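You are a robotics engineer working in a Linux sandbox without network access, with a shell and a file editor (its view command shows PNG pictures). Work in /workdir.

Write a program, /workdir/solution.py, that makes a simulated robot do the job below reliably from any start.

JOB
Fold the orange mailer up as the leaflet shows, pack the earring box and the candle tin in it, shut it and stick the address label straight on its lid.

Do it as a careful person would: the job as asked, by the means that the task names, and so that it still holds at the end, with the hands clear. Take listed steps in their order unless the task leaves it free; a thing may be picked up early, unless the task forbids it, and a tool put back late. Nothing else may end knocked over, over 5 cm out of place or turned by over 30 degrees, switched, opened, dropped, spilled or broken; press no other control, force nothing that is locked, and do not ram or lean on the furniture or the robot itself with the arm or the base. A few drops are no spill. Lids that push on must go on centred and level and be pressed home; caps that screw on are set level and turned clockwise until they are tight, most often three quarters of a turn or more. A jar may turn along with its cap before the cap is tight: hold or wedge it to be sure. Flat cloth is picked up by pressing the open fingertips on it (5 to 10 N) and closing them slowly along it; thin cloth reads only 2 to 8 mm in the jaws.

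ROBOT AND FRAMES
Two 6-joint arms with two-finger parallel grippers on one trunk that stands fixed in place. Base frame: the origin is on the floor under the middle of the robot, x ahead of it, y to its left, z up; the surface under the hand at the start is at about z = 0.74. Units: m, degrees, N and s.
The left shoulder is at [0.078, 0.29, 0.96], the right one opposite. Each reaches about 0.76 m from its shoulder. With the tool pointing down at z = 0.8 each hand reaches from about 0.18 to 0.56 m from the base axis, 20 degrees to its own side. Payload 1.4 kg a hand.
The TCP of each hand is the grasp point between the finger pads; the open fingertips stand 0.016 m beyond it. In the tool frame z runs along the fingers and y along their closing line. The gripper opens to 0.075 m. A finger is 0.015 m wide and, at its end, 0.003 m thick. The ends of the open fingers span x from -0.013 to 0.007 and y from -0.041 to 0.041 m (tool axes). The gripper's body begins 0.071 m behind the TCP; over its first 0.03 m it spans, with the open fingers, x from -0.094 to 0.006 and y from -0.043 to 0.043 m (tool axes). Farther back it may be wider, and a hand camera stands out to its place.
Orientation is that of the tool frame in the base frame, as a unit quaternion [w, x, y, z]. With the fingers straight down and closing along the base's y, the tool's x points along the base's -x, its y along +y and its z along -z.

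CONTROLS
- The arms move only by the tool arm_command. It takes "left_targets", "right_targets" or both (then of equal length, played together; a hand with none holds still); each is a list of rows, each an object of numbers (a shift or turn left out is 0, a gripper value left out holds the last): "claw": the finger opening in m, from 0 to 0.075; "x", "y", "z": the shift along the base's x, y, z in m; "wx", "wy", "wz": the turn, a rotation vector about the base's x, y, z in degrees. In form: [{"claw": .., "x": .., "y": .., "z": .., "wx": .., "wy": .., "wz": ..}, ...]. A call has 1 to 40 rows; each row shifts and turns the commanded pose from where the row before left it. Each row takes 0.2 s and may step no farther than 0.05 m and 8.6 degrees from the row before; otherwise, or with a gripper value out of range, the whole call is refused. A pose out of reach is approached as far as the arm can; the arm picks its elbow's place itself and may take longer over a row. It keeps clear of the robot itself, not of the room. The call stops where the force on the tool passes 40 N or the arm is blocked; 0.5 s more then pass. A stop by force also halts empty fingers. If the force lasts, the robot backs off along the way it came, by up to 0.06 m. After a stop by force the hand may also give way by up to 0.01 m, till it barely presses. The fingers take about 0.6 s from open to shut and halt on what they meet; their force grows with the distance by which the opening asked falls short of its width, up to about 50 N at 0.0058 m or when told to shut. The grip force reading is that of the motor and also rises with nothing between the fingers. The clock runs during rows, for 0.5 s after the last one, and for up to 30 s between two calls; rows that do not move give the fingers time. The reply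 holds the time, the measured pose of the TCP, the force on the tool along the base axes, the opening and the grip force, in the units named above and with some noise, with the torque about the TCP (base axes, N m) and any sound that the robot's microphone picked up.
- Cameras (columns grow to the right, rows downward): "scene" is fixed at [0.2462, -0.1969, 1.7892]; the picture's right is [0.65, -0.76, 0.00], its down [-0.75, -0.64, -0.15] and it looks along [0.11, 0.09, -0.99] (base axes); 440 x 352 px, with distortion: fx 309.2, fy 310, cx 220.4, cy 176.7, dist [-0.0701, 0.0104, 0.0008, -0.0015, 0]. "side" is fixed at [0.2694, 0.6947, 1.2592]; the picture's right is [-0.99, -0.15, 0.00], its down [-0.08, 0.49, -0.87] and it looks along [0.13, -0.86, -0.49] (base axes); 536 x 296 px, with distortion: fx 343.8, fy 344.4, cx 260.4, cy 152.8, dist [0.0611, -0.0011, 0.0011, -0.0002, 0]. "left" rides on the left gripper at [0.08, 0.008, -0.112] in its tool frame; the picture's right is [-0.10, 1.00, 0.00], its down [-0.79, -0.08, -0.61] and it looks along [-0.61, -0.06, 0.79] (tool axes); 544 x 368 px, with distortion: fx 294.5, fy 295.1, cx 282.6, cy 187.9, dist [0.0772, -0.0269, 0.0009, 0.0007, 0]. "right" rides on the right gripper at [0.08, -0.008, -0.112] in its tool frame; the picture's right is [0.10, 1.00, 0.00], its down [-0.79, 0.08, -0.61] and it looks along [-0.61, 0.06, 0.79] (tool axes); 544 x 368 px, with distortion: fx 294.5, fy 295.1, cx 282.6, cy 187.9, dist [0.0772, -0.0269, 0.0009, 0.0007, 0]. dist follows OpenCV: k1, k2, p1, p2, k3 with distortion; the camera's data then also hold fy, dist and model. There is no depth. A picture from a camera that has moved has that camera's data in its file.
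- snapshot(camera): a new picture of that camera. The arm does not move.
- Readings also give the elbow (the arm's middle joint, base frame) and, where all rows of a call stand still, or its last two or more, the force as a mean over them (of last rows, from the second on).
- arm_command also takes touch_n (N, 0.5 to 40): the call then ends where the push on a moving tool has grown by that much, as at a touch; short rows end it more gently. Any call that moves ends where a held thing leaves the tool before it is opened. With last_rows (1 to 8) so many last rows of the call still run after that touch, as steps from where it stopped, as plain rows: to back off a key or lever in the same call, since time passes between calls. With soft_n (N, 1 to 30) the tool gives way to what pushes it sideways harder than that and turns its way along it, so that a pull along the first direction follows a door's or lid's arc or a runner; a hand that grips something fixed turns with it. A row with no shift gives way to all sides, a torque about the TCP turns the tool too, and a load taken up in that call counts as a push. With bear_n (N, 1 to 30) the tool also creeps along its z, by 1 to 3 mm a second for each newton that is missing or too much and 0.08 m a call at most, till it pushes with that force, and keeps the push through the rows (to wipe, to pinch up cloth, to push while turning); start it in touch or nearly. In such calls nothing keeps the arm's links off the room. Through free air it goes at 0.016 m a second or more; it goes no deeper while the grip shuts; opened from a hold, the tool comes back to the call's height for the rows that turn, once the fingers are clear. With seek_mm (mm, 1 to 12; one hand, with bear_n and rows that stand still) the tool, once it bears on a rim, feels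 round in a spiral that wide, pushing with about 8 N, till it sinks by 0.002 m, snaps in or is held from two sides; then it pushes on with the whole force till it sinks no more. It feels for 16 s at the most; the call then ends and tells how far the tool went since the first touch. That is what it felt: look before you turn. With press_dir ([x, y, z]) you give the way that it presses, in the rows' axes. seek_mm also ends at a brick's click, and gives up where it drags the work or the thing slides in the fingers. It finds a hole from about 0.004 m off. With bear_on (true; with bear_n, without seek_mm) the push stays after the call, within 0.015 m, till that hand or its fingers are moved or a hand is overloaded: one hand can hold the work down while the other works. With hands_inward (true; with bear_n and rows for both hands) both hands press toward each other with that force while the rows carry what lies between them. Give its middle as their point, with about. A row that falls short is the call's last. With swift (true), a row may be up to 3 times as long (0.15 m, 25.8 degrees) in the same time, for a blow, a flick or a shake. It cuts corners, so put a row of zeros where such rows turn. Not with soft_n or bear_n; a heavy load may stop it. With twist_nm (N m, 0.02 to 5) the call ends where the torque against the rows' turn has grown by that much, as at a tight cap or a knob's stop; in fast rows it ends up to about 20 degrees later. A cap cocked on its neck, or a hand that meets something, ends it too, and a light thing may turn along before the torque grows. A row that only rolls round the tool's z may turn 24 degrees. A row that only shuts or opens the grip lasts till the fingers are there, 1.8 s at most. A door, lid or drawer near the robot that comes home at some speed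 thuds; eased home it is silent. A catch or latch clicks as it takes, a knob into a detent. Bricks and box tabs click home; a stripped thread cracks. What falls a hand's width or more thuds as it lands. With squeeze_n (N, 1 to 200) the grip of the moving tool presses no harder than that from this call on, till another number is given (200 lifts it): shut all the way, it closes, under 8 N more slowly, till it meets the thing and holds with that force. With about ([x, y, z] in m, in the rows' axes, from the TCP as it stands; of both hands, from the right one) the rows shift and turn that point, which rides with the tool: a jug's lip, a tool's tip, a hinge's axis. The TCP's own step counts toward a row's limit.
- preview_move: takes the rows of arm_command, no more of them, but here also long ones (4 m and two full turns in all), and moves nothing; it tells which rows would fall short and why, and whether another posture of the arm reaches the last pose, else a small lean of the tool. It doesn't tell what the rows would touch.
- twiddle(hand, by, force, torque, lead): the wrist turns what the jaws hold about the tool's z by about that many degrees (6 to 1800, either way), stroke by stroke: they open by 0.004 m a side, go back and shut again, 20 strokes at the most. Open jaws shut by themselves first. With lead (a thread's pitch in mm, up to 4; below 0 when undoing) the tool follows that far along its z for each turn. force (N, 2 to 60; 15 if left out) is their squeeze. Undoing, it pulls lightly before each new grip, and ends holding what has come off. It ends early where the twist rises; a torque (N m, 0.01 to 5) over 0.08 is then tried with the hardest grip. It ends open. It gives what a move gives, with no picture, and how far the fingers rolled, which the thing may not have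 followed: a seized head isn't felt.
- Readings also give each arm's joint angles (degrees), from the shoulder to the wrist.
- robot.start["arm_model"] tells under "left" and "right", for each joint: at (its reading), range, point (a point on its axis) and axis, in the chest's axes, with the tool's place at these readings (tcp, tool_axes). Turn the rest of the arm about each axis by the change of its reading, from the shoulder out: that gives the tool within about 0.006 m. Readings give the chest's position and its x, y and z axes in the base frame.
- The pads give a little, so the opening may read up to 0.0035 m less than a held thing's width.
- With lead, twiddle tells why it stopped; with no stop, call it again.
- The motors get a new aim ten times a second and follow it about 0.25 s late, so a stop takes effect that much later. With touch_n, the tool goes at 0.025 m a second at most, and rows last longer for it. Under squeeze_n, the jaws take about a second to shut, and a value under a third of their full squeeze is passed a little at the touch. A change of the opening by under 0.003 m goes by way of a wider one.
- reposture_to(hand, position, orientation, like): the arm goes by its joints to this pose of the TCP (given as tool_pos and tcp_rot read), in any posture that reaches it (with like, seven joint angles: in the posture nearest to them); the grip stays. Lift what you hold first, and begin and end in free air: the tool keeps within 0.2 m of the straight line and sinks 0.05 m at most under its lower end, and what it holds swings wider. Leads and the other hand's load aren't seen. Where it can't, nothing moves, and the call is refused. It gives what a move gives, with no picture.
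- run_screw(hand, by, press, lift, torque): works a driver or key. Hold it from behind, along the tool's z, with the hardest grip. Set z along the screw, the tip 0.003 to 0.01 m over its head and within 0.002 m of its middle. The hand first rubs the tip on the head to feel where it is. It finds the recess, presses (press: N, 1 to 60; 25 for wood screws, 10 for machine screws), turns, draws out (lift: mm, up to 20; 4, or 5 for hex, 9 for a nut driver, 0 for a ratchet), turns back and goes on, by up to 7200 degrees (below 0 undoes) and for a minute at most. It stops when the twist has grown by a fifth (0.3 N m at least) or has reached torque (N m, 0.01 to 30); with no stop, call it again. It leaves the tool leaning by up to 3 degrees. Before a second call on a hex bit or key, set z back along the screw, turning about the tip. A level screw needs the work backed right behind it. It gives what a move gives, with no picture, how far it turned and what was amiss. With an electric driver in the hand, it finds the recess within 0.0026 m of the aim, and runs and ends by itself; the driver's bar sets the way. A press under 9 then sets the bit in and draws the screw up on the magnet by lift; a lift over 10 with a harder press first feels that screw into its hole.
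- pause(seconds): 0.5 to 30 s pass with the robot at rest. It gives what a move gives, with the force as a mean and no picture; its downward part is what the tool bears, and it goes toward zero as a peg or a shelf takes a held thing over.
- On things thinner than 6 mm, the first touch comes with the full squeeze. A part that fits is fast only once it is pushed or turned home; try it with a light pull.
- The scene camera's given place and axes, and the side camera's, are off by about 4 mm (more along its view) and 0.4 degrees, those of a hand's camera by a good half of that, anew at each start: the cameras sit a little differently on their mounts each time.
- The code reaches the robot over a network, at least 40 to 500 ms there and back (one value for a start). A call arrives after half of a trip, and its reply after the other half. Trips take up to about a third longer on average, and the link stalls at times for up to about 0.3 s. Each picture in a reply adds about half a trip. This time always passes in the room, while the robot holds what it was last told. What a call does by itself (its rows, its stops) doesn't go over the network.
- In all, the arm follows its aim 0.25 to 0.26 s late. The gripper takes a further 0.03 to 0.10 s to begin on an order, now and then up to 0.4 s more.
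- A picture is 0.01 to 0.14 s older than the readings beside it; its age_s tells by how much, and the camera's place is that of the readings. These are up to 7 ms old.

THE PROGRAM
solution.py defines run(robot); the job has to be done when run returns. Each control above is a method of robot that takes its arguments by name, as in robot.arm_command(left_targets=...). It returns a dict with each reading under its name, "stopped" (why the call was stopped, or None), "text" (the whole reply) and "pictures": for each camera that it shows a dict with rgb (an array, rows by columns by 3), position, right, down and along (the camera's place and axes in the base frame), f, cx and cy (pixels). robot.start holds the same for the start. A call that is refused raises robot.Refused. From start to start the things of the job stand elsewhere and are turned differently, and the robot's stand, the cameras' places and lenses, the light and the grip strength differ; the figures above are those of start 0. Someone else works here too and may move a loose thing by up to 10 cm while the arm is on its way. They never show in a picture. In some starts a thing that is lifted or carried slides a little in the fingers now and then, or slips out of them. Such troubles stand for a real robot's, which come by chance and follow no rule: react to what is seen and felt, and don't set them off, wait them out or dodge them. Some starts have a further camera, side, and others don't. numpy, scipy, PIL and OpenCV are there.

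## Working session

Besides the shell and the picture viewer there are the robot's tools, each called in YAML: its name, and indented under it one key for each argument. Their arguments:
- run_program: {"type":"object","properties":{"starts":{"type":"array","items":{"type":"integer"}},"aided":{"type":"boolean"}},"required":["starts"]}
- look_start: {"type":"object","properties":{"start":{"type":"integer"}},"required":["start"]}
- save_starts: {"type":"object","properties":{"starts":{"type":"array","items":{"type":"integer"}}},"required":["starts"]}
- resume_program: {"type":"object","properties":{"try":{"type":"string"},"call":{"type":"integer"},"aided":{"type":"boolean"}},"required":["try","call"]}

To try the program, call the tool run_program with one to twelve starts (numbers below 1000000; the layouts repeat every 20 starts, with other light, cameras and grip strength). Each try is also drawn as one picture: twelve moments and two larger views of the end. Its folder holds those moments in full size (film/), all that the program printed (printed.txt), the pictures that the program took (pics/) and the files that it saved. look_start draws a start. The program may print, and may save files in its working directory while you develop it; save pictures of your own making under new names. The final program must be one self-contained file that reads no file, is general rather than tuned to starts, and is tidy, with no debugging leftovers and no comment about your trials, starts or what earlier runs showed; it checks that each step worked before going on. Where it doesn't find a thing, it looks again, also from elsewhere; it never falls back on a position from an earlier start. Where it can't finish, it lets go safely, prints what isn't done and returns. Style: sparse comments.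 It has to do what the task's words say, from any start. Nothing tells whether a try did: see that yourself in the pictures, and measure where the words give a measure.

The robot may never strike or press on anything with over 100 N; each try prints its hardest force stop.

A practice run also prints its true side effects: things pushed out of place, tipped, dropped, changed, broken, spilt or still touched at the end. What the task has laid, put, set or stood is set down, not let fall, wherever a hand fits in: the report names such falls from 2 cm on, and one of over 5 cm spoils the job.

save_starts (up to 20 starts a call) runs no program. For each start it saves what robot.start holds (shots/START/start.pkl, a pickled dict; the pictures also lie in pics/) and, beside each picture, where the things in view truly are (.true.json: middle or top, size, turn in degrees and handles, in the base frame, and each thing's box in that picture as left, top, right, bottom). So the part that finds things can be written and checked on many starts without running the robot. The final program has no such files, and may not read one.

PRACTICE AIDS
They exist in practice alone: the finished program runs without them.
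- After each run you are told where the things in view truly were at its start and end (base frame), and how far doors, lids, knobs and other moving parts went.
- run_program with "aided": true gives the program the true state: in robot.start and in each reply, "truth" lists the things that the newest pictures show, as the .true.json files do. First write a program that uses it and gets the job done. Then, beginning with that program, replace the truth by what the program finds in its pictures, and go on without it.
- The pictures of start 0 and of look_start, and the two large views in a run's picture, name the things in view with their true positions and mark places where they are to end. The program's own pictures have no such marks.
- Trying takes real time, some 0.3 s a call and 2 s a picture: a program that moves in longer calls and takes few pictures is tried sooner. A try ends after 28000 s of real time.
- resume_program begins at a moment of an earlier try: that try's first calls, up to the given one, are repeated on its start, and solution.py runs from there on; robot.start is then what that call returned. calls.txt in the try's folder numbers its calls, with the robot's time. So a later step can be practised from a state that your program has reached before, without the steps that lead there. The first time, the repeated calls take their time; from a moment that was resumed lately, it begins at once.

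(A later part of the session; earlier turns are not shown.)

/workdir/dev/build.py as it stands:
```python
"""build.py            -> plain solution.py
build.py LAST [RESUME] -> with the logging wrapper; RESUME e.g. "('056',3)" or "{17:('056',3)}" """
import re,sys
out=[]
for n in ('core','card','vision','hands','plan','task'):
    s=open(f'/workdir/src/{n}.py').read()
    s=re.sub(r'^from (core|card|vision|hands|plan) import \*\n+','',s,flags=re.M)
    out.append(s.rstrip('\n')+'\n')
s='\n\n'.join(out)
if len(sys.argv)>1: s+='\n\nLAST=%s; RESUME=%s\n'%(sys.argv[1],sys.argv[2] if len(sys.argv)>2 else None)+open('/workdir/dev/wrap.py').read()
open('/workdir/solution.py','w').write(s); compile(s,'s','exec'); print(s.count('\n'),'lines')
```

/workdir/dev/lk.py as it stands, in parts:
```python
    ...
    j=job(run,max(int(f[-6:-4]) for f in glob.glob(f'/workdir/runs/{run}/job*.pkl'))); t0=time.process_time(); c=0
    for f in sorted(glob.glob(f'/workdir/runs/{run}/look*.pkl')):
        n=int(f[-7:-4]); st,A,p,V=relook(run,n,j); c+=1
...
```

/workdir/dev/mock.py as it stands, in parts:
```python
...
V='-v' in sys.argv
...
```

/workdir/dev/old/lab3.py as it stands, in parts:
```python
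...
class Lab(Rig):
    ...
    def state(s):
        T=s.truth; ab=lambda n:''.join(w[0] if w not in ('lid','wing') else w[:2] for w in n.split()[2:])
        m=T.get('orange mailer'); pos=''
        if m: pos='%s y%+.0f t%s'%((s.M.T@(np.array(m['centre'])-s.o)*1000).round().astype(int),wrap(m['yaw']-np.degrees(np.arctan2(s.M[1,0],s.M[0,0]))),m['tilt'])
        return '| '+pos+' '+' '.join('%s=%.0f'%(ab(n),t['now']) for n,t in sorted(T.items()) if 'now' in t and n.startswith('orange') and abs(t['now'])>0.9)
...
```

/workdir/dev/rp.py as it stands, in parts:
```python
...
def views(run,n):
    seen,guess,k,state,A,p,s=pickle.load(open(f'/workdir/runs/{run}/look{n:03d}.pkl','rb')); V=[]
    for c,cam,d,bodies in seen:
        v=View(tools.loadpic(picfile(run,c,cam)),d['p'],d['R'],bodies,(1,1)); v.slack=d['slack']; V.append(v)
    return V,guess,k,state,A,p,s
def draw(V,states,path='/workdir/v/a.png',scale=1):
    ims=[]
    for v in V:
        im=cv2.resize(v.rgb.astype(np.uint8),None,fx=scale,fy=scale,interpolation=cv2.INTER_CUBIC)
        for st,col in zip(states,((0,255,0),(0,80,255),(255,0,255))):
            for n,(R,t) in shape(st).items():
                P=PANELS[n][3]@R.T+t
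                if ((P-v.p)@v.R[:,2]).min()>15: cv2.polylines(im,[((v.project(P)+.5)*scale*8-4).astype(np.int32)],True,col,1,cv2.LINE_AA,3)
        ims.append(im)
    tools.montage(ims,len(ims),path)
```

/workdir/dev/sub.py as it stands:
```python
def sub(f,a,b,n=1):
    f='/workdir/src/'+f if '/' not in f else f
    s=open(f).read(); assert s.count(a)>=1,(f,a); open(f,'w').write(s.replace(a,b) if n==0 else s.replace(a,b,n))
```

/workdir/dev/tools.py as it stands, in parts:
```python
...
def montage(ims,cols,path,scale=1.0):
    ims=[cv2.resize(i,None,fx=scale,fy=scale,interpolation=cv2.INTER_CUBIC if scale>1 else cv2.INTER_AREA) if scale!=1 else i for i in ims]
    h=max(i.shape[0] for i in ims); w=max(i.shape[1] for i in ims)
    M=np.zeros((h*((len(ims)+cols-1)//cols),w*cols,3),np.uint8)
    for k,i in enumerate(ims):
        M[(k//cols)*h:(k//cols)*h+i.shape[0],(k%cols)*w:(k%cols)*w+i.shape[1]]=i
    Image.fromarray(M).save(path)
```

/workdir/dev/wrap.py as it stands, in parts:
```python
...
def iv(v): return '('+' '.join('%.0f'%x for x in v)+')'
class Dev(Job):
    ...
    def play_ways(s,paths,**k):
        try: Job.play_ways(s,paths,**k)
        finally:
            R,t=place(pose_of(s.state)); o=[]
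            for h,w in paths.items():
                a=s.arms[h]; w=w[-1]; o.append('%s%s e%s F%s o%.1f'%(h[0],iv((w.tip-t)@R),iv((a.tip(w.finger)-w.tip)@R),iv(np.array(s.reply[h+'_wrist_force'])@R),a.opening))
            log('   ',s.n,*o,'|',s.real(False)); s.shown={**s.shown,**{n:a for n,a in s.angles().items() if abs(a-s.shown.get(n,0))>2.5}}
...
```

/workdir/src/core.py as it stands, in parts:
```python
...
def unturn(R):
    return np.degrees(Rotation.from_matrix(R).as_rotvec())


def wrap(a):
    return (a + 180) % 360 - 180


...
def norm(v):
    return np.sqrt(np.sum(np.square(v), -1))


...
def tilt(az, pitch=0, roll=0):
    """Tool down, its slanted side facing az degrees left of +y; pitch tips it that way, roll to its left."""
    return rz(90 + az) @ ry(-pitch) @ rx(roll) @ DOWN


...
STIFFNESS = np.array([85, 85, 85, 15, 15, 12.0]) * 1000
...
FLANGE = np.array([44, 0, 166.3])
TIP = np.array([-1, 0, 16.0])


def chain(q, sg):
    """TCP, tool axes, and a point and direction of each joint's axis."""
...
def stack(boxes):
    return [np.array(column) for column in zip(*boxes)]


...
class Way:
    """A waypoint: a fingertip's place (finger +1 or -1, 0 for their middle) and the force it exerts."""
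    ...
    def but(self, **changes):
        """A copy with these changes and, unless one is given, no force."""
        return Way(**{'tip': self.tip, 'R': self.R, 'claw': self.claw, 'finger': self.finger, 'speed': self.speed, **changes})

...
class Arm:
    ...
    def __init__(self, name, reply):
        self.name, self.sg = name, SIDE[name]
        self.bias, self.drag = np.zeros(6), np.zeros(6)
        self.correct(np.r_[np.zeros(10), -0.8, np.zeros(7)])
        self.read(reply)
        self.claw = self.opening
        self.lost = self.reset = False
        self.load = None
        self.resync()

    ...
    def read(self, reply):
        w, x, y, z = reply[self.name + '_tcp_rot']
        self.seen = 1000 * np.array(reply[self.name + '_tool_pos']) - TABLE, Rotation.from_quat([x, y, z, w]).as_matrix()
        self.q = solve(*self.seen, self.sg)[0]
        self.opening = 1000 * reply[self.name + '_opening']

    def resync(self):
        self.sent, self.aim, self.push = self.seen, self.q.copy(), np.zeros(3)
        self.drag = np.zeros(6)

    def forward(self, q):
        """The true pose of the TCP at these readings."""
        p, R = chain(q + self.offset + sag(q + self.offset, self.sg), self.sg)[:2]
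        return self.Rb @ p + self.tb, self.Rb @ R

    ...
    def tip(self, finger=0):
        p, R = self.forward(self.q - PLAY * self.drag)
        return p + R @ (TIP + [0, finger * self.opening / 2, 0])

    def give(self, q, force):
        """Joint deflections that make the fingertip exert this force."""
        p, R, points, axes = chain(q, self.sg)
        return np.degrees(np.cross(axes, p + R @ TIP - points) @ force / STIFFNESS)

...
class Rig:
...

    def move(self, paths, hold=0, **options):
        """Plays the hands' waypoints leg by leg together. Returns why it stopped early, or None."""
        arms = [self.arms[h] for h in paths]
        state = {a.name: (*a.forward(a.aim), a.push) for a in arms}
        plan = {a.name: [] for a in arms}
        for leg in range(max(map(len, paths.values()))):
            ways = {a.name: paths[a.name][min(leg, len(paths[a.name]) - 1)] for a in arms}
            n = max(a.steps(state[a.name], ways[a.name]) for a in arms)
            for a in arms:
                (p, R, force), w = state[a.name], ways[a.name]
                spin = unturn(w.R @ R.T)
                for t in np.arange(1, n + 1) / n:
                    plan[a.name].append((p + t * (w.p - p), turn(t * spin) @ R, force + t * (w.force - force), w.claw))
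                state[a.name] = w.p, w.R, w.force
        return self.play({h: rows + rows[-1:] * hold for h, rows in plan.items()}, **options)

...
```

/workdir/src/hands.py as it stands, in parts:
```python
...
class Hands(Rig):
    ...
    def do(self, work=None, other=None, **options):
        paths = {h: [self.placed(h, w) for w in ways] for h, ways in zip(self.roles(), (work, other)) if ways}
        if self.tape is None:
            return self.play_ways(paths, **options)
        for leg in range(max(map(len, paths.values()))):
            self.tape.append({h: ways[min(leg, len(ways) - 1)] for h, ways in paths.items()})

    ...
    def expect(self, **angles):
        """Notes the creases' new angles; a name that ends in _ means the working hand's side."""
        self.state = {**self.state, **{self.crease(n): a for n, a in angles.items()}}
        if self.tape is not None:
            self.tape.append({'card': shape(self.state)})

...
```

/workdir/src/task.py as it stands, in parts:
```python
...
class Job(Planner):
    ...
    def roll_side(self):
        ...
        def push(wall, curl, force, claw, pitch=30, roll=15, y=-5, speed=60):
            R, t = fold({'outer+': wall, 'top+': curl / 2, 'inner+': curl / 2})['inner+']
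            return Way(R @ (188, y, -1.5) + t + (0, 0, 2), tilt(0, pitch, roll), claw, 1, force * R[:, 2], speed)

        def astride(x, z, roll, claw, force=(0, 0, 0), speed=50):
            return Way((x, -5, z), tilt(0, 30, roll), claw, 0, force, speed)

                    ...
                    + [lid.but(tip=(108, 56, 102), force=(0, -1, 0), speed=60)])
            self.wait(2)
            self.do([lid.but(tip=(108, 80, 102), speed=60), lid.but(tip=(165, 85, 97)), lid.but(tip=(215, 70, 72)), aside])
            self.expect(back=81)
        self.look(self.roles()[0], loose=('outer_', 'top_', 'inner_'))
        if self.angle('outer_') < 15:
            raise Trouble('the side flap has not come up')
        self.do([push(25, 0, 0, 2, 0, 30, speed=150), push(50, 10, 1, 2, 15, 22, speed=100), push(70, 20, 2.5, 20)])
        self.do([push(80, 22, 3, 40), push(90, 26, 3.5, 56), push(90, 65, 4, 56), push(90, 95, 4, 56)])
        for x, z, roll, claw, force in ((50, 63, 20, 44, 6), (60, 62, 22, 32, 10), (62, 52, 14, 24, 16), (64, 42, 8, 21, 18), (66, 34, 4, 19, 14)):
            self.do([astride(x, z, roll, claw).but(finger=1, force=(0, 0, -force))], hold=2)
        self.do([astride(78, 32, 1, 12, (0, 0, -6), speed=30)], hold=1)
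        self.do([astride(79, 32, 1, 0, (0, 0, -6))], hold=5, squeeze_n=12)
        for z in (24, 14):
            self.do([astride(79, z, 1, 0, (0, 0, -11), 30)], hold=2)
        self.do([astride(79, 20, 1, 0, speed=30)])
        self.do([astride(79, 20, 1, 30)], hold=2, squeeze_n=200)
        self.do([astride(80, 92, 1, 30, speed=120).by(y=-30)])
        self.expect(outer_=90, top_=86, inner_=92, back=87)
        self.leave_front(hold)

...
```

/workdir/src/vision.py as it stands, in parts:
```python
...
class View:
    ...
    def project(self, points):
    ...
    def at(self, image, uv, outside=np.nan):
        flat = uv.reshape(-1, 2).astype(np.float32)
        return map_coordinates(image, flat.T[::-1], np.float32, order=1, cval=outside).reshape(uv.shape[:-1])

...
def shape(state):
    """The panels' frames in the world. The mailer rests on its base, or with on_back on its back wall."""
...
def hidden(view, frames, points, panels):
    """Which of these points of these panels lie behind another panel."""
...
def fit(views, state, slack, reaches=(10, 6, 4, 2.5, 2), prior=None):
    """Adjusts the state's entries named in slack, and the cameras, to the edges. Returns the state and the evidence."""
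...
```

```bash
cd /workdir; ls runs/04[3-6]*/; tail -n 14 runs/044_start17/printed.txt | cut -c1-260; echo; grep -E "sq|slide|open|up|down" runs/045_start17/printed.txt | tail -n 12 | cut -c1-260; head -8 runs/046_start17/printed.txt | cut -c1-260
```

```text
runs/043_start17/:
calls.txt
film
film.png
log.pkl
pics
printed.txt
solution.py
states.pkl

runs/044_start17/:
calls.txt
film
film.png
log.pkl
pics
printed.txt
solution.py
states.pkl

runs/045_start17/:
calls.txt
film
film.png
log.pkl
pics
printed.txt
solution.py
states.pkl

runs/046_start17/:
calls.txt
film
film.png
log.pkl
pics
printed.txt
solution.py
states.pkl
123 up r cmd [76 -5 36] at [75.2 -5.8 37.6] F [-1  0 -1] op 20.4 | [ 2 -1  2] y+0 t0 bw=82 fw=90 rbe=90 rfe=90 riw=107 rliwi=1 row=90 rwt=72
       [89.8, 72.3, 106.6, 81.7] 0.2
124 sq r cmd [78 -5 36] at [80.4 -5.2 37. ] F [-1  1  0] op 9.3 | [2 0 2] y+0 t0 bw=82 fw=90 rbe=90 rfe=90 riw=108 rliwi=1 row=90 rwt=72
       [90.1, 72.4, 107.7, 81.8] 9.9
125 slide r cmd [78 -5 28] at [80.6 -6.6 33. ] F [ 0 -2 13] op 9.2 | [2 0 1] y+0 t0 bw=82 fw=90 rbe=90 rfe=90 riw=104 rliwi=1 row=90 rwt=76
       [90.1, 76.2, 104.1, 81.9] 10.4
126 slide r cmd [78 -5 20] at [81.1 -5.3 25.8] F [ 1 -2 15] op 9.5 | [2 0 1] y+0 t0 bw=82 fw=90 rbe=90 rfe=90 riw=101 rliwi=1 row=90 rwt=79
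       [89.9, 79.2, 101.2, 82.3] 12.0
  ! 127 None ['heard: click']
127 slide r cmd [78 -5 12] at [80.8 -4.6 17.6] F [ 1 -2 14] op 9.3 | [2 0 1] y+0 t0 bw=82 fw=90 rbe=90 rfe=90 riw=100 rliwi=1 row=90 rwt=81
       [89.9, 80.8, 99.5, 82.5] 10.3
   129 SEE | [2 0 1] y+0 t0 bw=82 fw=90 rbe=90 rfe=90 riw=100 rliwi=1 row=90 rwt=81
130 open r cmd [78 -5 14] at [81.  -9.3 12.6] F [-1  1 -2] op 30.2 | [2 0 2] y+0 t0 bw=82 fw=90 rbe=89 rfe=89 riw=99 row=90 rwt=80
       [89.6, 79.9, 99.2, 82.5] 0.1

132 up r cmd [ 80 -35  90] at [ 78.2 -37.2  90.2] F [-2  1 -1] op 30.1 | [2 0 2] y+0 t0 fw=90 rbe=89 rfe=89 riw=99 rliwi=1 row=90 rwt=80
167 down l cmd [-199  -30   17] at [-194.7  -26.    17.5] F [-3  1 -2] op 1.7 
167 down r cmd [ 42 -52  17] at [ 44.3 -61.8  13.1] F [-1  0 16] op 1.9 | [ 3 -7  1] y+0 t0 bw=82 fw=91 lfe=92 liw=7 low=8 lwt=7 rbe=90 rfe=90 riw=99 row=90 rwt=80
183 down l cmd [-43  -5  30] at [-36.5  -3.2  32.7] F [-1  0  2] op 50.1 | [0 0 1] y+1 t0 fw=91 lbe=91 lfe=92 liw=29 low=88 lwt=98 rbe=89 rfe=90 riw=99 row=90 rwt=80
184 sq26 l cmd [-68  -5  26] at [-70.5  -1.7  25.5] F [-3 -1  1] op 26.1 | [0 0 2] y+1 t0 fw=91 lbe=90 lfe=91 liw=57 low=89 lwt=98 rbe=89 rfe=90 riw=99 row=90 rwt=80
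186 sq12 l cmd [-78  -5  38] at [-78.5  -5.6  34.7] F [-1  0 -3] op 12.1 | [-1 -1  2] y+1 t0 fw=91 lbe=90 lfe=90 liw=109 low=90 lwt=70 rbe=89 rfe=90 riw=99 row=90 rwt=80
187 sq l cmd [-79  -5  38] at [-80.6  -5.   35.5] F [2 3 0] op 8.6 | [-1 -1  2] y+1 t0 fw=91 lbe=90 lfe=90 liw=110 low=90 lwt=70 rbe=89 rfe=90 riw=99 row=90 rwt=80
188 slide l cmd [-79  -5  28] at [-81.   -6.1  33.4] F [-1 -4 19] op 8.5 | [-1 -1  1] y+1 t0 fw=91 lbe=90 lfe=90 liw=110 low=90 lwt=70 rbe=89 rfe=90 riw=99 row=90 rwt=80
189 slide l cmd [-79  -5  20] at [-81.3  -5.8  32.9] F [-3 -7 24] op 8.5 | [-1 -1  1] y+1 t0 fw=91 lbe=90 lfe=90 liw=109 low=90 lwt=71 rbe=89 rfe=90 riw=99 row=90 rwt=80
190 slide l cmd [-79  -5  12] at [-82.6  -6.6  28.9] F [-4 -9 29] op 8.6 | [-1 -1  1] y+1 t0 fw=91 lbe=90 lfe=90 liw=106 low=90 lwt=74 rbe=89 rfe=90 riw=99 row=90 rwt=80
192 open l cmd [-79  -5  18] at [-73.1  -1.   32.7] F [-2 -2  2] op 30.0 | [-1  0  2] y+1 t0 fw=91 lbe=90 lfe=90 liw=104 low=90 lwt=75 rbe=89 rfe=90 riw=99 row=90 rwt=80
193 up l cmd [-80 -35  90] at [-71.1 -32.   95. ] F [ 0  0 -2] op 30.0 | [-1  0  2] y+1 t0 fw=91 lfe=90 liw=104 low=90 lwt=76 rbe=89 rfe=90 riw=99 row=90 rwt=80
197 off r cmd [ 70 -58  85] at [ 73.2 -62.9  81.7] F [-1 -1 -2] op 30.3 | [-1  1  1] y+0 t0 fw=90 lbe=90 lfe=90 liw=103 low=90 lwt=76 rfe=90 riw=99 row=90 rwt=80
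  ! 202 None ['heard: click']
202 12 l cmd [-79   0  60] at [-79.   -1.   58.6] F [ 0  1 15] op 3.8 | [-6  0  1] y-6 t0 bw=84 fw=90 lbe=90 lfe=90 liw=87 lliwi=-2 low=90 lwt=92 rliwi=1 rwt=80
203 22 l cmd [-79   0  60] at [-79.3  -1.7  57.8] F [ 0 -1 22] op 3.8 | [-6  0  1] y-6 t0 bw=85 fw=90 lbe=90 lfe=90 liw=86 lliwi=-2 low=90 lwt=93 rliwi=1 rwt=80
204 off l cmd [-85 -10  95] at [-86.1 -13.8  92.3] F [ 2  2 -1] op 3.8 | [-6  0  1] y-6 t0 fw=90 lbe=89 lfe=89 liw=86 lliwi=-2 low=90 lwt=93 rliwi=1 row=90 rwt=80
210 12 r cmd [79  0 60] at [82.  -2.4 55.4] F [ 1 -1 12] op 4.0 | [-4 -1  1] y+1 t0 bw=84 fw=90 lfe=89 lliwi=-1 lwt=93 li=-4 rfe=90 riw=90 rliwi=-7 row=90 rwt=89
211 22 r cmd [79  0 60] at [81.4 -4.1 53.6] F [ 0  1 22] op 4.0 | [-4 -1  1] y+1 t0 bw=84 fw=90 lfe=89 lliwi=-1 lwt=93 li=-4 rfe=90 riw=88 rliwi=-7 row=90 rwt=91
212 off r cmd [ 85 -10  95] at [85.6 -9.3 93.1] F [-1  2  0] op 4.0 | [-3  1  1] y+3 t0 bw=84 fw=90 lliwi=-1 lwt=93 li=-1 rfe=89 riw=88 rliwi=-1 row=90 rwt=91
```

```bash
cd /workdir; python - <<'E'
import sys,re; sys.path.insert(0,'dev')
from sub import sub
s=open('src/task.py').read()
a=s.index("        self.do([push(80, 22, 3, 40)"); b=s.index("        self.expect(outer_=90, top_=86")
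s=s[:a]+'''        self.do([push(80, 22, 3, 40), push(90, 26, 3.5, 56), push(90, 65, 4, 56), push(90, 95, 4, 56), push(90, 115, 3, 56),
                 astride(43, 0, 32, 34, 10, 50).but(finger=1, force=(0, 0, -3))])
        self.do([astride(62, 12, 28, 42, 6, 38, 3), astride(68, 24, 24, 48, 4, 27, 2)])
        self.do([astride(73, 30, 18, 50, 2, 20)], hold=1)
        self.do([astride(74, 30, 12, 50, 1, 20, 14)], hold=1)
        self.do([astride(77, 30, 12, 50, 1, 14, 16)], hold=2)
        self.do([astride(79, 30, 11, 50, 0, 10, 18)], hold=2)
        self.do([astride(79, 30, 11, 50, 0, 0, 18)], hold=4, squeeze_n=12)
        self.do([astride(79, 30, 11, 50, 0, 13, 18)], hold=2, squeeze_n=200)
        self.do([astride(79, 30, 14, 50, 0, 30)], hold=1)
        self.do([astride(80, -20, 85, 35, 1, 30, speed=120)])
'''+s[b:]
s=s.replace('''        def astride(x, z, roll, claw, force=(0, 0, 0), speed=50):
            return Way((x, -5, z), tilt(0, 30, roll), claw, 0, force, speed)''','''        def astride(x, y, z, pitch, roll, claw, push=0, speed=50):
            return Way((x, y, z), tilt(0, pitch, roll), claw, 0, (0, 0, -push), speed)''')
open('src/task.py','w').write(s)
E
export OMP_NUM_THREADS=1; python dev/mock.py 3 -v | sed -n '/right side wall/,/packing the ear/p'; python dev/build.py 8 "('056',6)"
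```

```text
the right side wall
    shove [400.  20. -80.] -> [400.  20. -90.] of [400.  20. -90.]
    at [400.  20. -90.] s 1 31 #19.6/55 
locking the right side wall
    at [400.  20. -90.] s 1 20 #3.2/8 
the left side wall
    at [400.  20. -90.] s -1 36 #38.8/45 
locking the left side wall
    at [400.  20. -90.] s -1 21 #3.2/8 
packing the earring box
2079 lines
```

resume_program:
  try: "056_start3"
  call: 191
  aided: true

```text
start 3: the program ran to its end; ended at 421 s after 50 calls; force stops 0; side effects: none; picture: runs/060_start3/film.png
truly, at the start (base frame, m): orange mailer middle [0.395, -0.127, 0.741], turned 54.0 degrees; earring box middle [0.526, 0.298, 0.748], turned 3.0 degrees; orange mailer inside top [0.392, -0.125, 0.743], turned 54.0 degrees; candle tin middle [0.352, 0.142, 0.748], turned -50.0 degrees; address label middle [0.501, -0.37, 0.815], turned -57.0 degrees; orange mailer left outer wall middle [0.328, -0.218, 0.741], turned to -0.0 degrees (shut 90.0, open 0.0); orange mailer left wall top middle [0.309, -0.244, 0.741], turned to -0.0 degrees (shut 90.0, open 0.0); orange mailer left back ear middle [0.271, -0.163, 0.741], turned to 0.0 degrees (shut 90.0, open 0.0); orange mailer left front ear middle [0.398, -0.257, 0.741], turned to -0.0 degrees (shut 90.0, open 0.0); orange mailer left inner wall middle [0.291, -0.269, 0.741], turned to 0.0 degrees (shut 90.0, open 0.0); orange mailer back wall middle [0.33, -0.08, 0.741], turned to -0.0 degrees (shut 90.0, open 0.0); orange mailer front wall middle [0.46, -0.175, 0.741], turned to 0.0 degrees (shut 90.0, open 0.0); orange mailer right lid wing middle [0.321, 0.042, 0.741], turned to 0.0 degrees (shut 90.0, open 0.0); orange mailer tuck flap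 middle [0.206, 0.012, 0.741], turned to -0.0 degrees (shut 90.0, open 0.0); orange mailer left lid wing middle [0.211, -0.108, 0.741], turned to -0.0 degrees (shut 90.0, open 0.0); orange mailer lid middle [0.267, -0.033, 0.741], turned to -0.0 degrees (shut 90.0, open 0.0)
truly, at the end (base frame, m): orange mailer middle [0.413, 0.017, 0.741], turned -90.0 degrees; earring box middle [0.526, 0.298, 0.748], turned 3.0 degrees; orange mailer inside top [0.417, 0.017, 0.743], turned -90.0 degrees; candle tin middle [0.338, 0.434, 0.748], turned 5.0 degrees; address label middle [0.501, -0.37, 0.815], turned -57.0 degrees; orange mailer left front ear middle [0.367, 0.095, 0.777], turned to 93.3 degrees (shut 90.0, open 0.0); orange mailer left lid wing middle [0.485, 0.11, 0.848], turned to 0.4 degrees (shut 90.0, open 0.0); orange mailer front wall middle [0.347, 0.017, 0.766], turned to 60.2 degrees (shut 90.0, open 0.0); orange mailer left back ear middle [0.448, 0.098, 0.773], turned to 87.0 degrees (shut 90.0, open 0.0); orange mailer lid middle [0.486, 0.017, 0.847], turned to -0.3 degrees (shut 90.0, open 0.0); orange mailer left outer wall middle [0.413, 0.129, 0.742], turned to 0.5 degrees (shut 90.0, open 0.0); orange mailer right inner wall middle [0.413, -0.076, 0.806], turned to 61.0 degrees (shut 90.0, open 0.0); orange mailer tuck flap middle [0.5, 0.017, 0.921], turned to -0.0 degrees (shut 90.0, open 0.0); orange mailer left wall top middle [0.413, 0.162, 0.742], turned to -0.1 degrees (shut 90.0, open 0.0); orange mailer right wall top middle [0.413, -0.102, 0.791], turned to 42.2 degrees (shut 90.0, open 0.0); orange mailer right lid wing middle [0.485, -0.076, 0.848], turned to 1.4 degrees (shut 90.0, open 0.0)
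truly, parts that move: orange mailer left outer wall turns from 90 (shut) to 0 (open) degrees: -0 at the start, -0 to 0.7 on the way, 0.5 at the end; orange mailer left wall top turns from 90 (shut) to 0 (open) degrees: -0 at the start, -0.3 to -0 on the way, -0.1 at the end; orange mailer left back ear turns from 90 (shut) to 0 (open) degrees: 0 at the start, 0 to 87.2 on the way, 87 at the end; orange mailer left front ear turns from 90 (shut) to 0 (open) degrees: -0 at the start, -0 to 93.4 on the way, 93.3 at the end; orange mailer left inner wall turns from 90 (shut) to 0 (open) degrees: 0 at the start, -0.4 to 0 on the way, -0.2 at the end; orange mailer back wall turns from 90 (shut) to 0 (open) degrees: -0 at the start, -0 to 92.3 on the way, 78.9 at the end; orange mailer front wall turns from 90 (shut) to 0 (open) degrees: 0 at the start, 0 to 90.7 on the way, 60.2 at the end; orange mailer right lid wing turns from 90 (shut) to 0 (open) degrees: 0 at the start, 0 to 3.3 on the way, 1.4 at the end
the mailer has not taken the fold
gave up at the right side wall
```

```bash
cd /workdir; awk '/LOOK 224/,0' runs/060_start3/log.txt | cut -c1-200
```

```text
(no output)
```

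```bash
cd /workdir; tail -n 19 runs/060_start3/log.txt | cut -c1-200
```

```text
    218 r(108 56 102) e(-1 -2 -2) F(-0 6 -0) o2.2 | (-4 -7 1) B92 w+3
    220 r(215 -5 52) e(0 0 0) F(-0 3 -0) o2.2 | (-4 -7 1) B82
  LOOK 222 r (411 18 -90)  F90 B82 o+33 t+3 f+93 b+87 f-94 b-89 | true (1 -6 -0) F91 B82 f+93 o+33 f-93 b-87 | cpu 0.4
    223 r(107 -5 105) e(-8 1 4) F(-0 2 0) o20.3 | (1 -6 -0) o+79 t+5 i+4
    224 r(43 0 32) e(-3 -4 -3) F(1 -1 2) o50.2 | (1 -6 -0) o+90 t+76 i+59
    225 r(68 24 24) e(4 -12 -12) F(-1 -1 2) o25.2 | (1 -5 -0) i+87
    226 r(73 30 18) e(2 -12 -6) F(3 -5 6) o19.5 | (0 -4 1) b+92 i+94
    227 r(74 30 12) e(1 -14 -2) F(5 -9 25) o20.4 | (0 -4 1) 
    228 r(77 30 12) e(-2 -15 -3) F(1 -8 24) o16.4 | (0 -4 1) t+72 i+99
    229 r(79 30 11) e(1 -16 -6) F(8 -11 29) o12.9 | (0 -4 1) t+70 i+106
    230 r(79 30 11) e(1 -16 -6) F(8 -11 28) o12.9 | (0 -4 1) 
    231 r(79 30 11) e(0 -17 -6) F(5 -10 28) o14.5 | (0 -4 1) 
    232 r(79 30 14) e(-6 -12 -3) F(-0 -3 -1) o30.5 | (0 -3 1) f+89 b+89
    233 r(80 -20 85) e(-1 -1 -1) F(1 -1 -3) o30.3 | (1 -4 1) o+52 t+42 i+61
    234 l(-44 -58 19) e(-1 -2 -2) F(1 2 -1) o38.5 | (1 2 -0) F60
    235 l(-73 -61 85) e(-1 0 -0) F(-1 -0 -2) o38.5 | (1 2 -0) 
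  LOOK 241 l r (418 18 -90)  F60 B79 o+52 t+46 i+57 f+91 b+86 f-94 b-87 | true (1 -5 0) F60 t+42 i+61 f-93 b-87 | cpu 3.6
  TROUBLE 241 the mailer has not taken the fold
GAVE UP the right side wall
```

```bash
cd /workdir; python - <<'E'
import sys,re; sys.path.insert(0,'dev')
from sub import sub
sub('core.py','''        """Joint deflections that make the fingertip exert this force."""
        p, R, points, axes = chain(q, self.sg)
        return np.degrees(np.cross(axes, p + R @ TIP - points) @ force / STIFFNESS)''','''        """Joint deflections that make the hand exert this force at its point of contact."""
        p, R, points, axes = chain(q, self.sg)
        return np.degrees(np.cross(axes, p + R @ self.contact - points) @ force / STIFFNESS)''')
sub('core.py','''        self.load = None
        self.resync()''','''        self.load, self.contact = None, TIP
        self.resync()''')
sub('core.py','''TIP = np.array([-1, 0, 16.0])
''','''TIP, HEEL = np.array([-1, 0, 16.0]), np.array([6, 0, -71.0])
''')
sub('core.py','''    def move(self, paths, hold=0, **options):
        """Plays the hands' waypoints leg by leg together. Returns why it stopped early, or None."""
        arms = [self.arms[h] for h in paths]
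''','''    def move(self, paths, hold=0, contact=TIP, **options):
        """Plays the hands' waypoints leg by leg together. Returns why it stopped early, or None."""
        arms = [self.arms[h] for h in paths]
        for a in arms:
            a.contact = contact
''')
s=open('src/task.py').read()
a=s.index("        self.do([astride(62, 12, 28"); b=s.index("        self.expect(outer_=90, top_=86")
s=s[:a]+'''        self.do([astride(62, 12, 30, 42, 6, 38, 1.5), astride(68, 24, 25, 49, 4, 27)])
        self.do([astride(74, 32, 20, 52, 2, 18)], hold=1)
        self.do([astride(75, 32, 13, 52, 1, 18, 5, 30)], hold=1, contact=HEEL)
        self.do([astride(79, 32, 13, 52, 0, 0, 5)], hold=5, squeeze_n=12, contact=HEEL)
        self.do([astride(79, 32, 12, 52, 0, 0, 16)], hold=2, contact=HEEL)
        self.do([astride(79, 32, 12, 52, 0, 0, 26)], hold=2, contact=HEEL)
        self.do([astride(79, 32, 12, 52, 0, 13, 22)], hold=3, squeeze_n=200, contact=HEEL)
        self.do([astride(79, 32, 14, 52, 0, 30)], hold=1, contact=HEEL)
        self.do([astride(80, -20, 85, 35, 1, 30, speed=120)])
'''+s[b:]
open('src/task.py','w').write(s)
sub('dev/wrap.py',"o.append('%s%s e%s F%s o%.1f'%(h[0],iv((w.tip-t)@R),iv((a.tip(w.finger)-w.tip)@R),","er=unturn(a.forward(a.q)[1]@w.R.T)@R; o.append('%s%s e%s F%s o%.1f'%(h[0],iv((w.tip-t)@R),iv((a.tip(w.finger)-w.tip)@R)+('r'+iv(er))*bool(norm(er)>1.5),")
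E
python dev/build.py 8 "('056',6)"
```

```text
2081 lines
```

resume_program:
  try: "056_start3"
  call: 191
  aided: true

```text
start 3: the program ran to its end; ended at 424 s after 52 calls; force stops 0; side effects: none; picture: runs/061_start3/film.png
truly, at the start (base frame, m): orange mailer middle [0.395, -0.127, 0.741], turned 54.0 degrees; earring box middle [0.526, 0.298, 0.748], turned 3.0 degrees; orange mailer inside top [0.392, -0.125, 0.743], turned 54.0 degrees; candle tin middle [0.352, 0.142, 0.748], turned -50.0 degrees; address label middle [0.501, -0.37, 0.815], turned -57.0 degrees; orange mailer left outer wall middle [0.328, -0.218, 0.741], turned to -0.0 degrees (shut 90.0, open 0.0); orange mailer left wall top middle [0.309, -0.244, 0.741], turned to -0.0 degrees (shut 90.0, open 0.0); orange mailer left back ear middle [0.271, -0.163, 0.741], turned to 0.0 degrees (shut 90.0, open 0.0); orange mailer left front ear middle [0.398, -0.257, 0.741], turned to -0.0 degrees (shut 90.0, open 0.0); orange mailer left inner wall middle [0.291, -0.269, 0.741], turned to 0.0 degrees (shut 90.0, open 0.0); orange mailer back wall middle [0.33, -0.08, 0.741], turned to -0.0 degrees (shut 90.0, open 0.0); orange mailer front wall middle [0.46, -0.175, 0.741], turned to 0.0 degrees (shut 90.0, open 0.0); orange mailer right lid wing middle [0.321, 0.042, 0.741], turned to 0.0 degrees (shut 90.0, open 0.0); orange mailer tuck flap middle [0.206, 0.012, 0.741], turned to -0.0 degrees (shut 90.0, open 0.0); orange mailer left lid wing middle [0.211, -0.108, 0.741], turned to -0.0 degrees (shut 90.0, open 0.0); orange mailer lid middle [0.267, -0.033, 0.741], turned to -0.0 degrees (shut 90.0, open 0.0)
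truly, at the end (base frame, m): orange mailer middle [0.408, 0.017, 0.741], turned -91.0 degrees; earring box middle [0.526, 0.298, 0.748], turned 3.0 degrees; orange mailer inside top [0.412, 0.016, 0.743], turned -91.0 degrees; candle tin middle [0.338, 0.434, 0.748], turned 5.0 degrees; address label middle [0.501, -0.37, 0.815], turned -57.0 degrees; orange mailer left front ear middle [0.364, 0.096, 0.777], turned to 93.3 degrees (shut 90.0, open 0.0); orange mailer left lid wing middle [0.482, 0.108, 0.848], turned to 0.4 degrees (shut 90.0, open 0.0); orange mailer front wall middle [0.343, 0.018, 0.766], turned to 60.1 degrees (shut 90.0, open 0.0); orange mailer left back ear middle [0.445, 0.097, 0.773], turned to 87.0 degrees (shut 90.0, open 0.0); orange mailer lid middle [0.48, 0.015, 0.848], turned to -0.3 degrees (shut 90.0, open 0.0); orange mailer right inner wall middle [0.406, -0.077, 0.808], turned to 56.4 degrees (shut 90.0, open 0.0); orange mailer left outer wall middle [0.411, 0.129, 0.742], turned to 0.4 degrees (shut 90.0, open 0.0); orange mailer tuck flap middle [0.495, 0.015, 0.921], turned to -0.0 degrees (shut 90.0, open 0.0); orange mailer right wall top middle [0.406, -0.102, 0.791], turned to 42.6 degrees (shut 90.0, open 0.0); orange mailer left wall top middle [0.411, 0.161, 0.742], turned to -0.2 degrees (shut 90.0, open 0.0); orange mailer right lid wing middle [0.478, -0.078, 0.848], turned to 1.4 degrees (shut 90.0, open 0.0)
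truly, parts that move: orange mailer left outer wall turns from 90 (shut) to 0 (open) degrees: -0 at the start, -0 to 0.7 on the way, 0.4 at the end; orange mailer left wall top turns from 90 (shut) to 0 (open) degrees: -0 at the start, -0.3 to -0 on the way, -0.2 at the end; orange mailer left back ear turns from 90 (shut) to 0 (open) degrees: 0 at the start, 0 to 87.2 on the way, 87 at the end; orange mailer left front ear turns from 90 (shut) to 0 (open) degrees: -0 at the start, -0 to 93.4 on the way, 93.3 at the end; orange mailer left inner wall turns from 90 (shut) to 0 (open) degrees: 0 at the start, -0.4 to 0 on the way, -0.3 at the end; orange mailer back wall turns from 90 (shut) to 0 (open) degrees: -0 at the start, -0 to 92.5 on the way, 79.3 at the end; orange mailer front wall turns from 90 (shut) to 0 (open) degrees: 0 at the start, 0 to 90.5 on the way, 60.1 at the end; orange mailer right lid wing turns from 90 (shut) to 0 (open) degrees: 0 at the start, 0 to 3.7 on the way, 1.4 at the end
the mailer has not taken the fold
gave up at the right side wall
```

```bash
cd /workdir; awk '/LOOK 22[0-9]/,0' runs/061_start3/log.txt | cut -c1-200
```

```text
  LOOK 223 r (408 19 -90)  F90 B82 o+33 t+3 f+93 b+87 f-94 b-89 | true (1 -5 0) F90 B81 f+93 o+34 f-93 b-87 | cpu 0.6
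    224 r(107 -5 105) e(-7 1 3) F(0 2 -1) o20.6 | (2 -5 0) o+79 t+5 i+4
    225 r(43 -0 32) e(-2 -4 -3) F(0 -1 2) o50.2 | (2 -5 0) o+90 t+76 i+61
    226 r(68 24 25) e(4 -8 -7)r(-2 -2 0) F(-1 -1 1) o26.1 | (1 -4 1) i+84
  ! 227 stopped in row 3 (right hand): the held thing left the tool; the commanded pose is now the measured one
    228 r(74 32 20) e(-0 -8 -3)r(-1 -1 1) F(1 -3 3) o18.1 | (1 -3 1) f+90 i+96
    229 r(75 32 13) e(1 -5 4) F(6 -8 14) o18.3 | (1 -3 1) b+91
    230 r(79 32 13) e(-4 -5 4) F(2 -7 11) o17.0 | (1 -3 1) f+93 t+73
    231 r(79 32 12) e(-4 -6 4) F(3 -8 26) o16.3 | (1 -3 1) 
    232 r(79 32 12) e(-2 -8 -1)r(-1 -1 1) F(5 -10 32) o16.3 | (1 -3 1) 
    233 r(79 32 12) e(-3 -8 -1)r(-1 -1 1) F(5 -9 32) o16.0 | (1 -3 1) 
    234 r(79 32 14) e(-6 -1 5) F(-2 -0 0) o30.8 | (1 -3 1) f+89 i+85
    235 r(80 -20 85) e(3 -1 -1) F(-0 0 -2) o30.7 | (2 -4 1) b+87 o+54 t+43 i+58
    236 l(-43 -57 19) e(-2 -4 -3) F(1 2 -1) o38.1 | (2 -0 -1) F60
    237 l(-72 -60 85) e(-2 -0 -2) F(2 -1 -2) o38.1 | (2 -0 -1) 
  LOOK 243 l r (414 17 -91)  F60 B79 o+53 t+51 i+46 f+91 b+86 f-95 b-87 | true (0 -6 0) F60 t+43 i+56 f-93 b-87 | cpu 3.8
  TROUBLE 243 the mailer has not taken the fold
GAVE UP the right side wall
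```

```bash
cd /workdir; cat > dev/t1.py <<'E'
from rp import *
ims=[]
for run in ('056_start3','056_start17','056_start18','056_start13'):
  for f in sorted(glob.glob(f'/workdir/runs/{run}/look*.pkl')):
    n=int(f[-7:-4]); V,guess,k,state,A,p,s=views(run,n)
    if len(V)<3 or (state['on_back'] and state['back']>5) or max(abs(state[k]-a) for k,a in A.items())>5: continue
    for v in V[1:]:
        v.slack=np.repeat((5,1),3); fit([v],state,{},(8,5,3,2,2)); R,t=shape(state)['base']
        for sg in (1,-1):
            X,Y=np.meshgrid(np.arange(66,88,.1),np.arange(-20,20,.1)); P=np.stack([sg*X,Y,X*0+3],-1)@R.T+t
            eye=(v.p-t)@R; uv=v.project(P); c=uv[200,104]
            if not(20<c[0]<524 and 20<c[1]<348) or v.at(v.open,uv,0).min()<.9 or hidden(v,shape(state),P[::100,::50].reshape(-1,3),0).any(): continue
            slope=(eye[0]*sg-76)/eye[2]; d=norm(eye-[sg*76,0,0])
            if d>300: continue
            im=np.stack([v.at(v.rgb[...,c],uv,0) for c in range(3)],-1); im=np.clip(im*200/np.percentile(im[...,0],70),0,255).astype(np.uint8)
            for x in (70,75,80,85): im[:25,int((x-66)*10)]=255
            im[[100,300],:15]=255
            cv2.putText(im,'%.2f d%d'%(slope,d),(5,390),0,.6,(255,255,255)); ims.append((abs(slope),im))
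ims.sort(key=lambda a:a[0]); print(len(ims)); tools.montage([i for _,i in ims[:7]],7,'/workdir/v/a.png')
E
python dev/t1.py
```

```text
11
```

View /workdir/v/a.png

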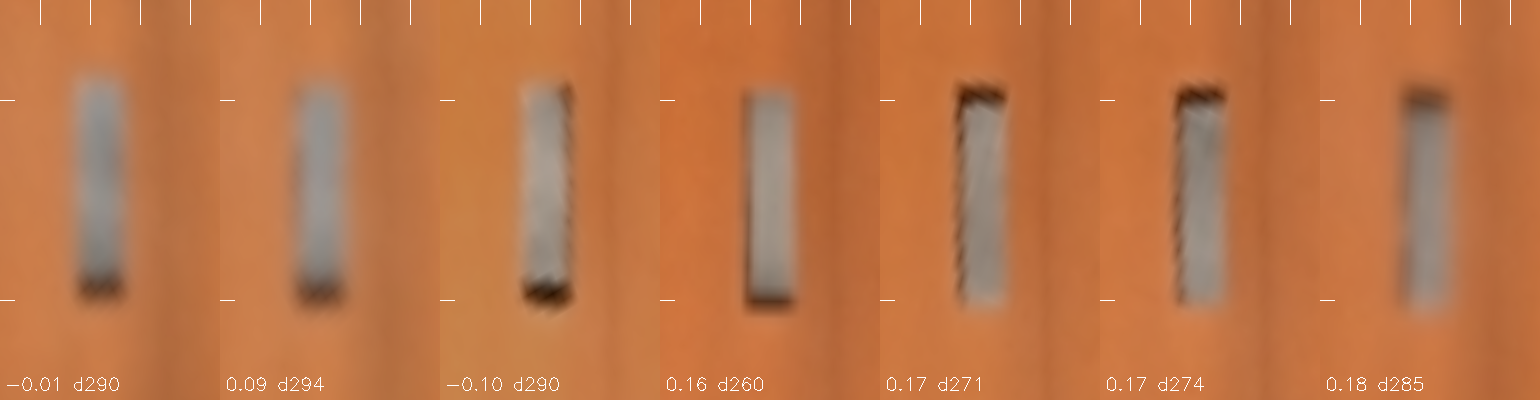

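```bash
cd /workdir; python - <<'E'
s=open('src/task.py').read()
a=s.index("        self.do([astride(62, 12, 30"); b=s.index("        self.expect(outer_=90, top_=86")
s=s[:a]+'''        self.do([astride(62, 12, 31, 42, 6, 38, 1.5), astride(68, 24, 31, 49, 4, 27), astride(77, 32, 32, 51, 1, 14)])
        self.do([astride(79, 32, 32, 51, 0, 0)], hold=4, squeeze_n=25)
        self.do([astride(79, 32, 32, 51, 0, 0)], hold=2, squeeze_n=8)
        self.do([astride(79, 32, 20, 51, 0, 0, 11, 30)], hold=2)
        self.do([astride(79, 32, 14, 51, 0, 0, 17, 30)], hold=2, contact=HEEL)
        self.do([astride(79, 32, 14, 51, 0, 0, 25, 30)], hold=2, contact=HEEL)
        self.do([astride(79, 32, 14, 51, 0, 14, 18)], hold=3, squeeze_n=200, contact=HEEL)
        self.do([astride(79, 32, 16, 51, 0, 30)], hold=1, contact=HEEL)
        self.do([astride(80, -20, 85, 35, 1, 30, speed=120)])
'''+s[b:]
open('src/task.py','w').write(s)
E
python dev/build.py 9 "('056',6)"
```

```text
2081 lines
```

resume_program:
  try: "056_start3"
  call: 191
  aided: true

```text
start 3: the program ran to its end; ended at 516 s after 104 calls; force stops 0; side effects: none; picture: runs/062_start3/film.png
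truly, at the start (base frame, m): orange mailer middle [0.395, -0.127, 0.741], turned 54.0 degrees; earring box middle [0.526, 0.298, 0.748], turned 3.0 degrees; orange mailer inside top [0.392, -0.125, 0.743], turned 54.0 degrees; candle tin middle [0.352, 0.142, 0.748], turned -50.0 degrees; address label middle [0.501, -0.37, 0.815], turned -57.0 degrees; orange mailer left outer wall middle [0.328, -0.218, 0.741], turned to -0.0 degrees (shut 90.0, open 0.0); orange mailer left wall top middle [0.309, -0.244, 0.741], turned to -0.0 degrees (shut 90.0, open 0.0); orange mailer left back ear middle [0.271, -0.163, 0.741], turned to 0.0 degrees (shut 90.0, open 0.0); orange mailer left front ear middle [0.398, -0.257, 0.741], turned to -0.0 degrees (shut 90.0, open 0.0); orange mailer left inner wall middle [0.291, -0.269, 0.741], turned to 0.0 degrees (shut 90.0, open 0.0); orange mailer back wall middle [0.33, -0.08, 0.741], turned to -0.0 degrees (shut 90.0, open 0.0); orange mailer front wall middle [0.46, -0.175, 0.741], turned to 0.0 degrees (shut 90.0, open 0.0); orange mailer right lid wing middle [0.321, 0.042, 0.741], turned to 0.0 degrees (shut 90.0, open 0.0); orange mailer tuck flap middle [0.206, 0.012, 0.741], turned to -0.0 degrees (shut 90.0, open 0.0); orange mailer left lid wing middle [0.211, -0.108, 0.741], turned to -0.0 degrees (shut 90.0, open 0.0); orange mailer lid middle [0.267, -0.033, 0.741], turned to -0.0 degrees (shut 90.0, open 0.0)
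truly, at the end (base frame, m): orange mailer middle [0.414, 0.012, 0.741], turned -90.0 degrees; earring box middle [0.526, 0.298, 0.748], turned 3.0 degrees; orange mailer inside top [0.418, 0.012, 0.743], turned -90.0 degrees; candle tin middle [0.338, 0.434, 0.748], turned 5.0 degrees; address label middle [0.501, -0.37, 0.815], turned -57.0 degrees; orange mailer left lid wing middle [0.466, 0.105, 0.85], turned to -0.3 degrees (shut 90.0, open 0.0); orange mailer left wall top middle [0.414, 0.092, 0.799], turned to 94.4 degrees (shut 90.0, open 0.0); orange mailer tuck flap middle [0.466, 0.012, 0.925], turned to -0.0 degrees (shut 90.0, open 0.0); orange mailer left front ear middle [0.385, 0.092, 0.769], turned to 89.4 degrees (shut 90.0, open 0.0); orange mailer lid middle [0.466, 0.012, 0.849], turned to 0.3 degrees (shut 90.0, open 0.0); orange mailer left inner wall middle [0.414, 0.088, 0.771], turned to 84.9 degrees (shut 90.0, open 0.0); orange mailer left outer wall middle [0.414, 0.095, 0.771], turned to 89.5 degrees (shut 90.0, open 0.0); orange mailer right wall top middle [0.413, -0.068, 0.8], turned to 83.3 degrees (shut 90.0, open 0.0); orange mailer right lid wing middle [0.466, -0.081, 0.85], turned to -1.3 degrees (shut 90.0, open 0.0); orange mailer front wall middle [0.362, 0.012, 0.77], turned to 89.6 degrees (shut 90.0, open 0.0); orange mailer left back ear middle [0.443, 0.092, 0.769], turned to 89.4 degrees (shut 90.0, open 0.0)
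truly, parts that move: orange mailer left outer wall turns from 90 (shut) to 0 (open) degrees: -0 at the start, -0 to 90.4 on the way, 89.5 at the end; orange mailer left wall top turns from 90 (shut) to 0 (open) degrees: -0 at the start, -0.3 to 99.3 on the way, 94.4 at the end; orange mailer left back ear turns from 90 (shut) to 0 (open) degrees: 0 at the start, 0 to 89.9 on the way, 89.4 at the end; orange mailer left front ear turns from 90 (shut) to 0 (open) degrees: -0 at the start, -0 to 93.4 on the way, 89.4 at the end; orange mailer left inner wall turns from 90 (shut) to 0 (open) degrees: 0 at the start, -0.4 to 109.3 on the way, 84.9 at the end; orange mailer back wall turns from 90 (shut) to 0 (open) degrees: -0 at the start, -0 to 92.5 on the way, 89.5 at the end; orange mailer front wall turns from 90 (shut) to 0 (open) degrees: 0 at the start, 0 to 90.4 on the way, 89.6 at the end; orange mailer right lid wing turns from 90 (shut) to 0 (open) degrees: 0 at the start, -1.5 to 4.6 on the way, -1.3 at the end
the mailer has not taken the fold
gave up at the left side wall
```

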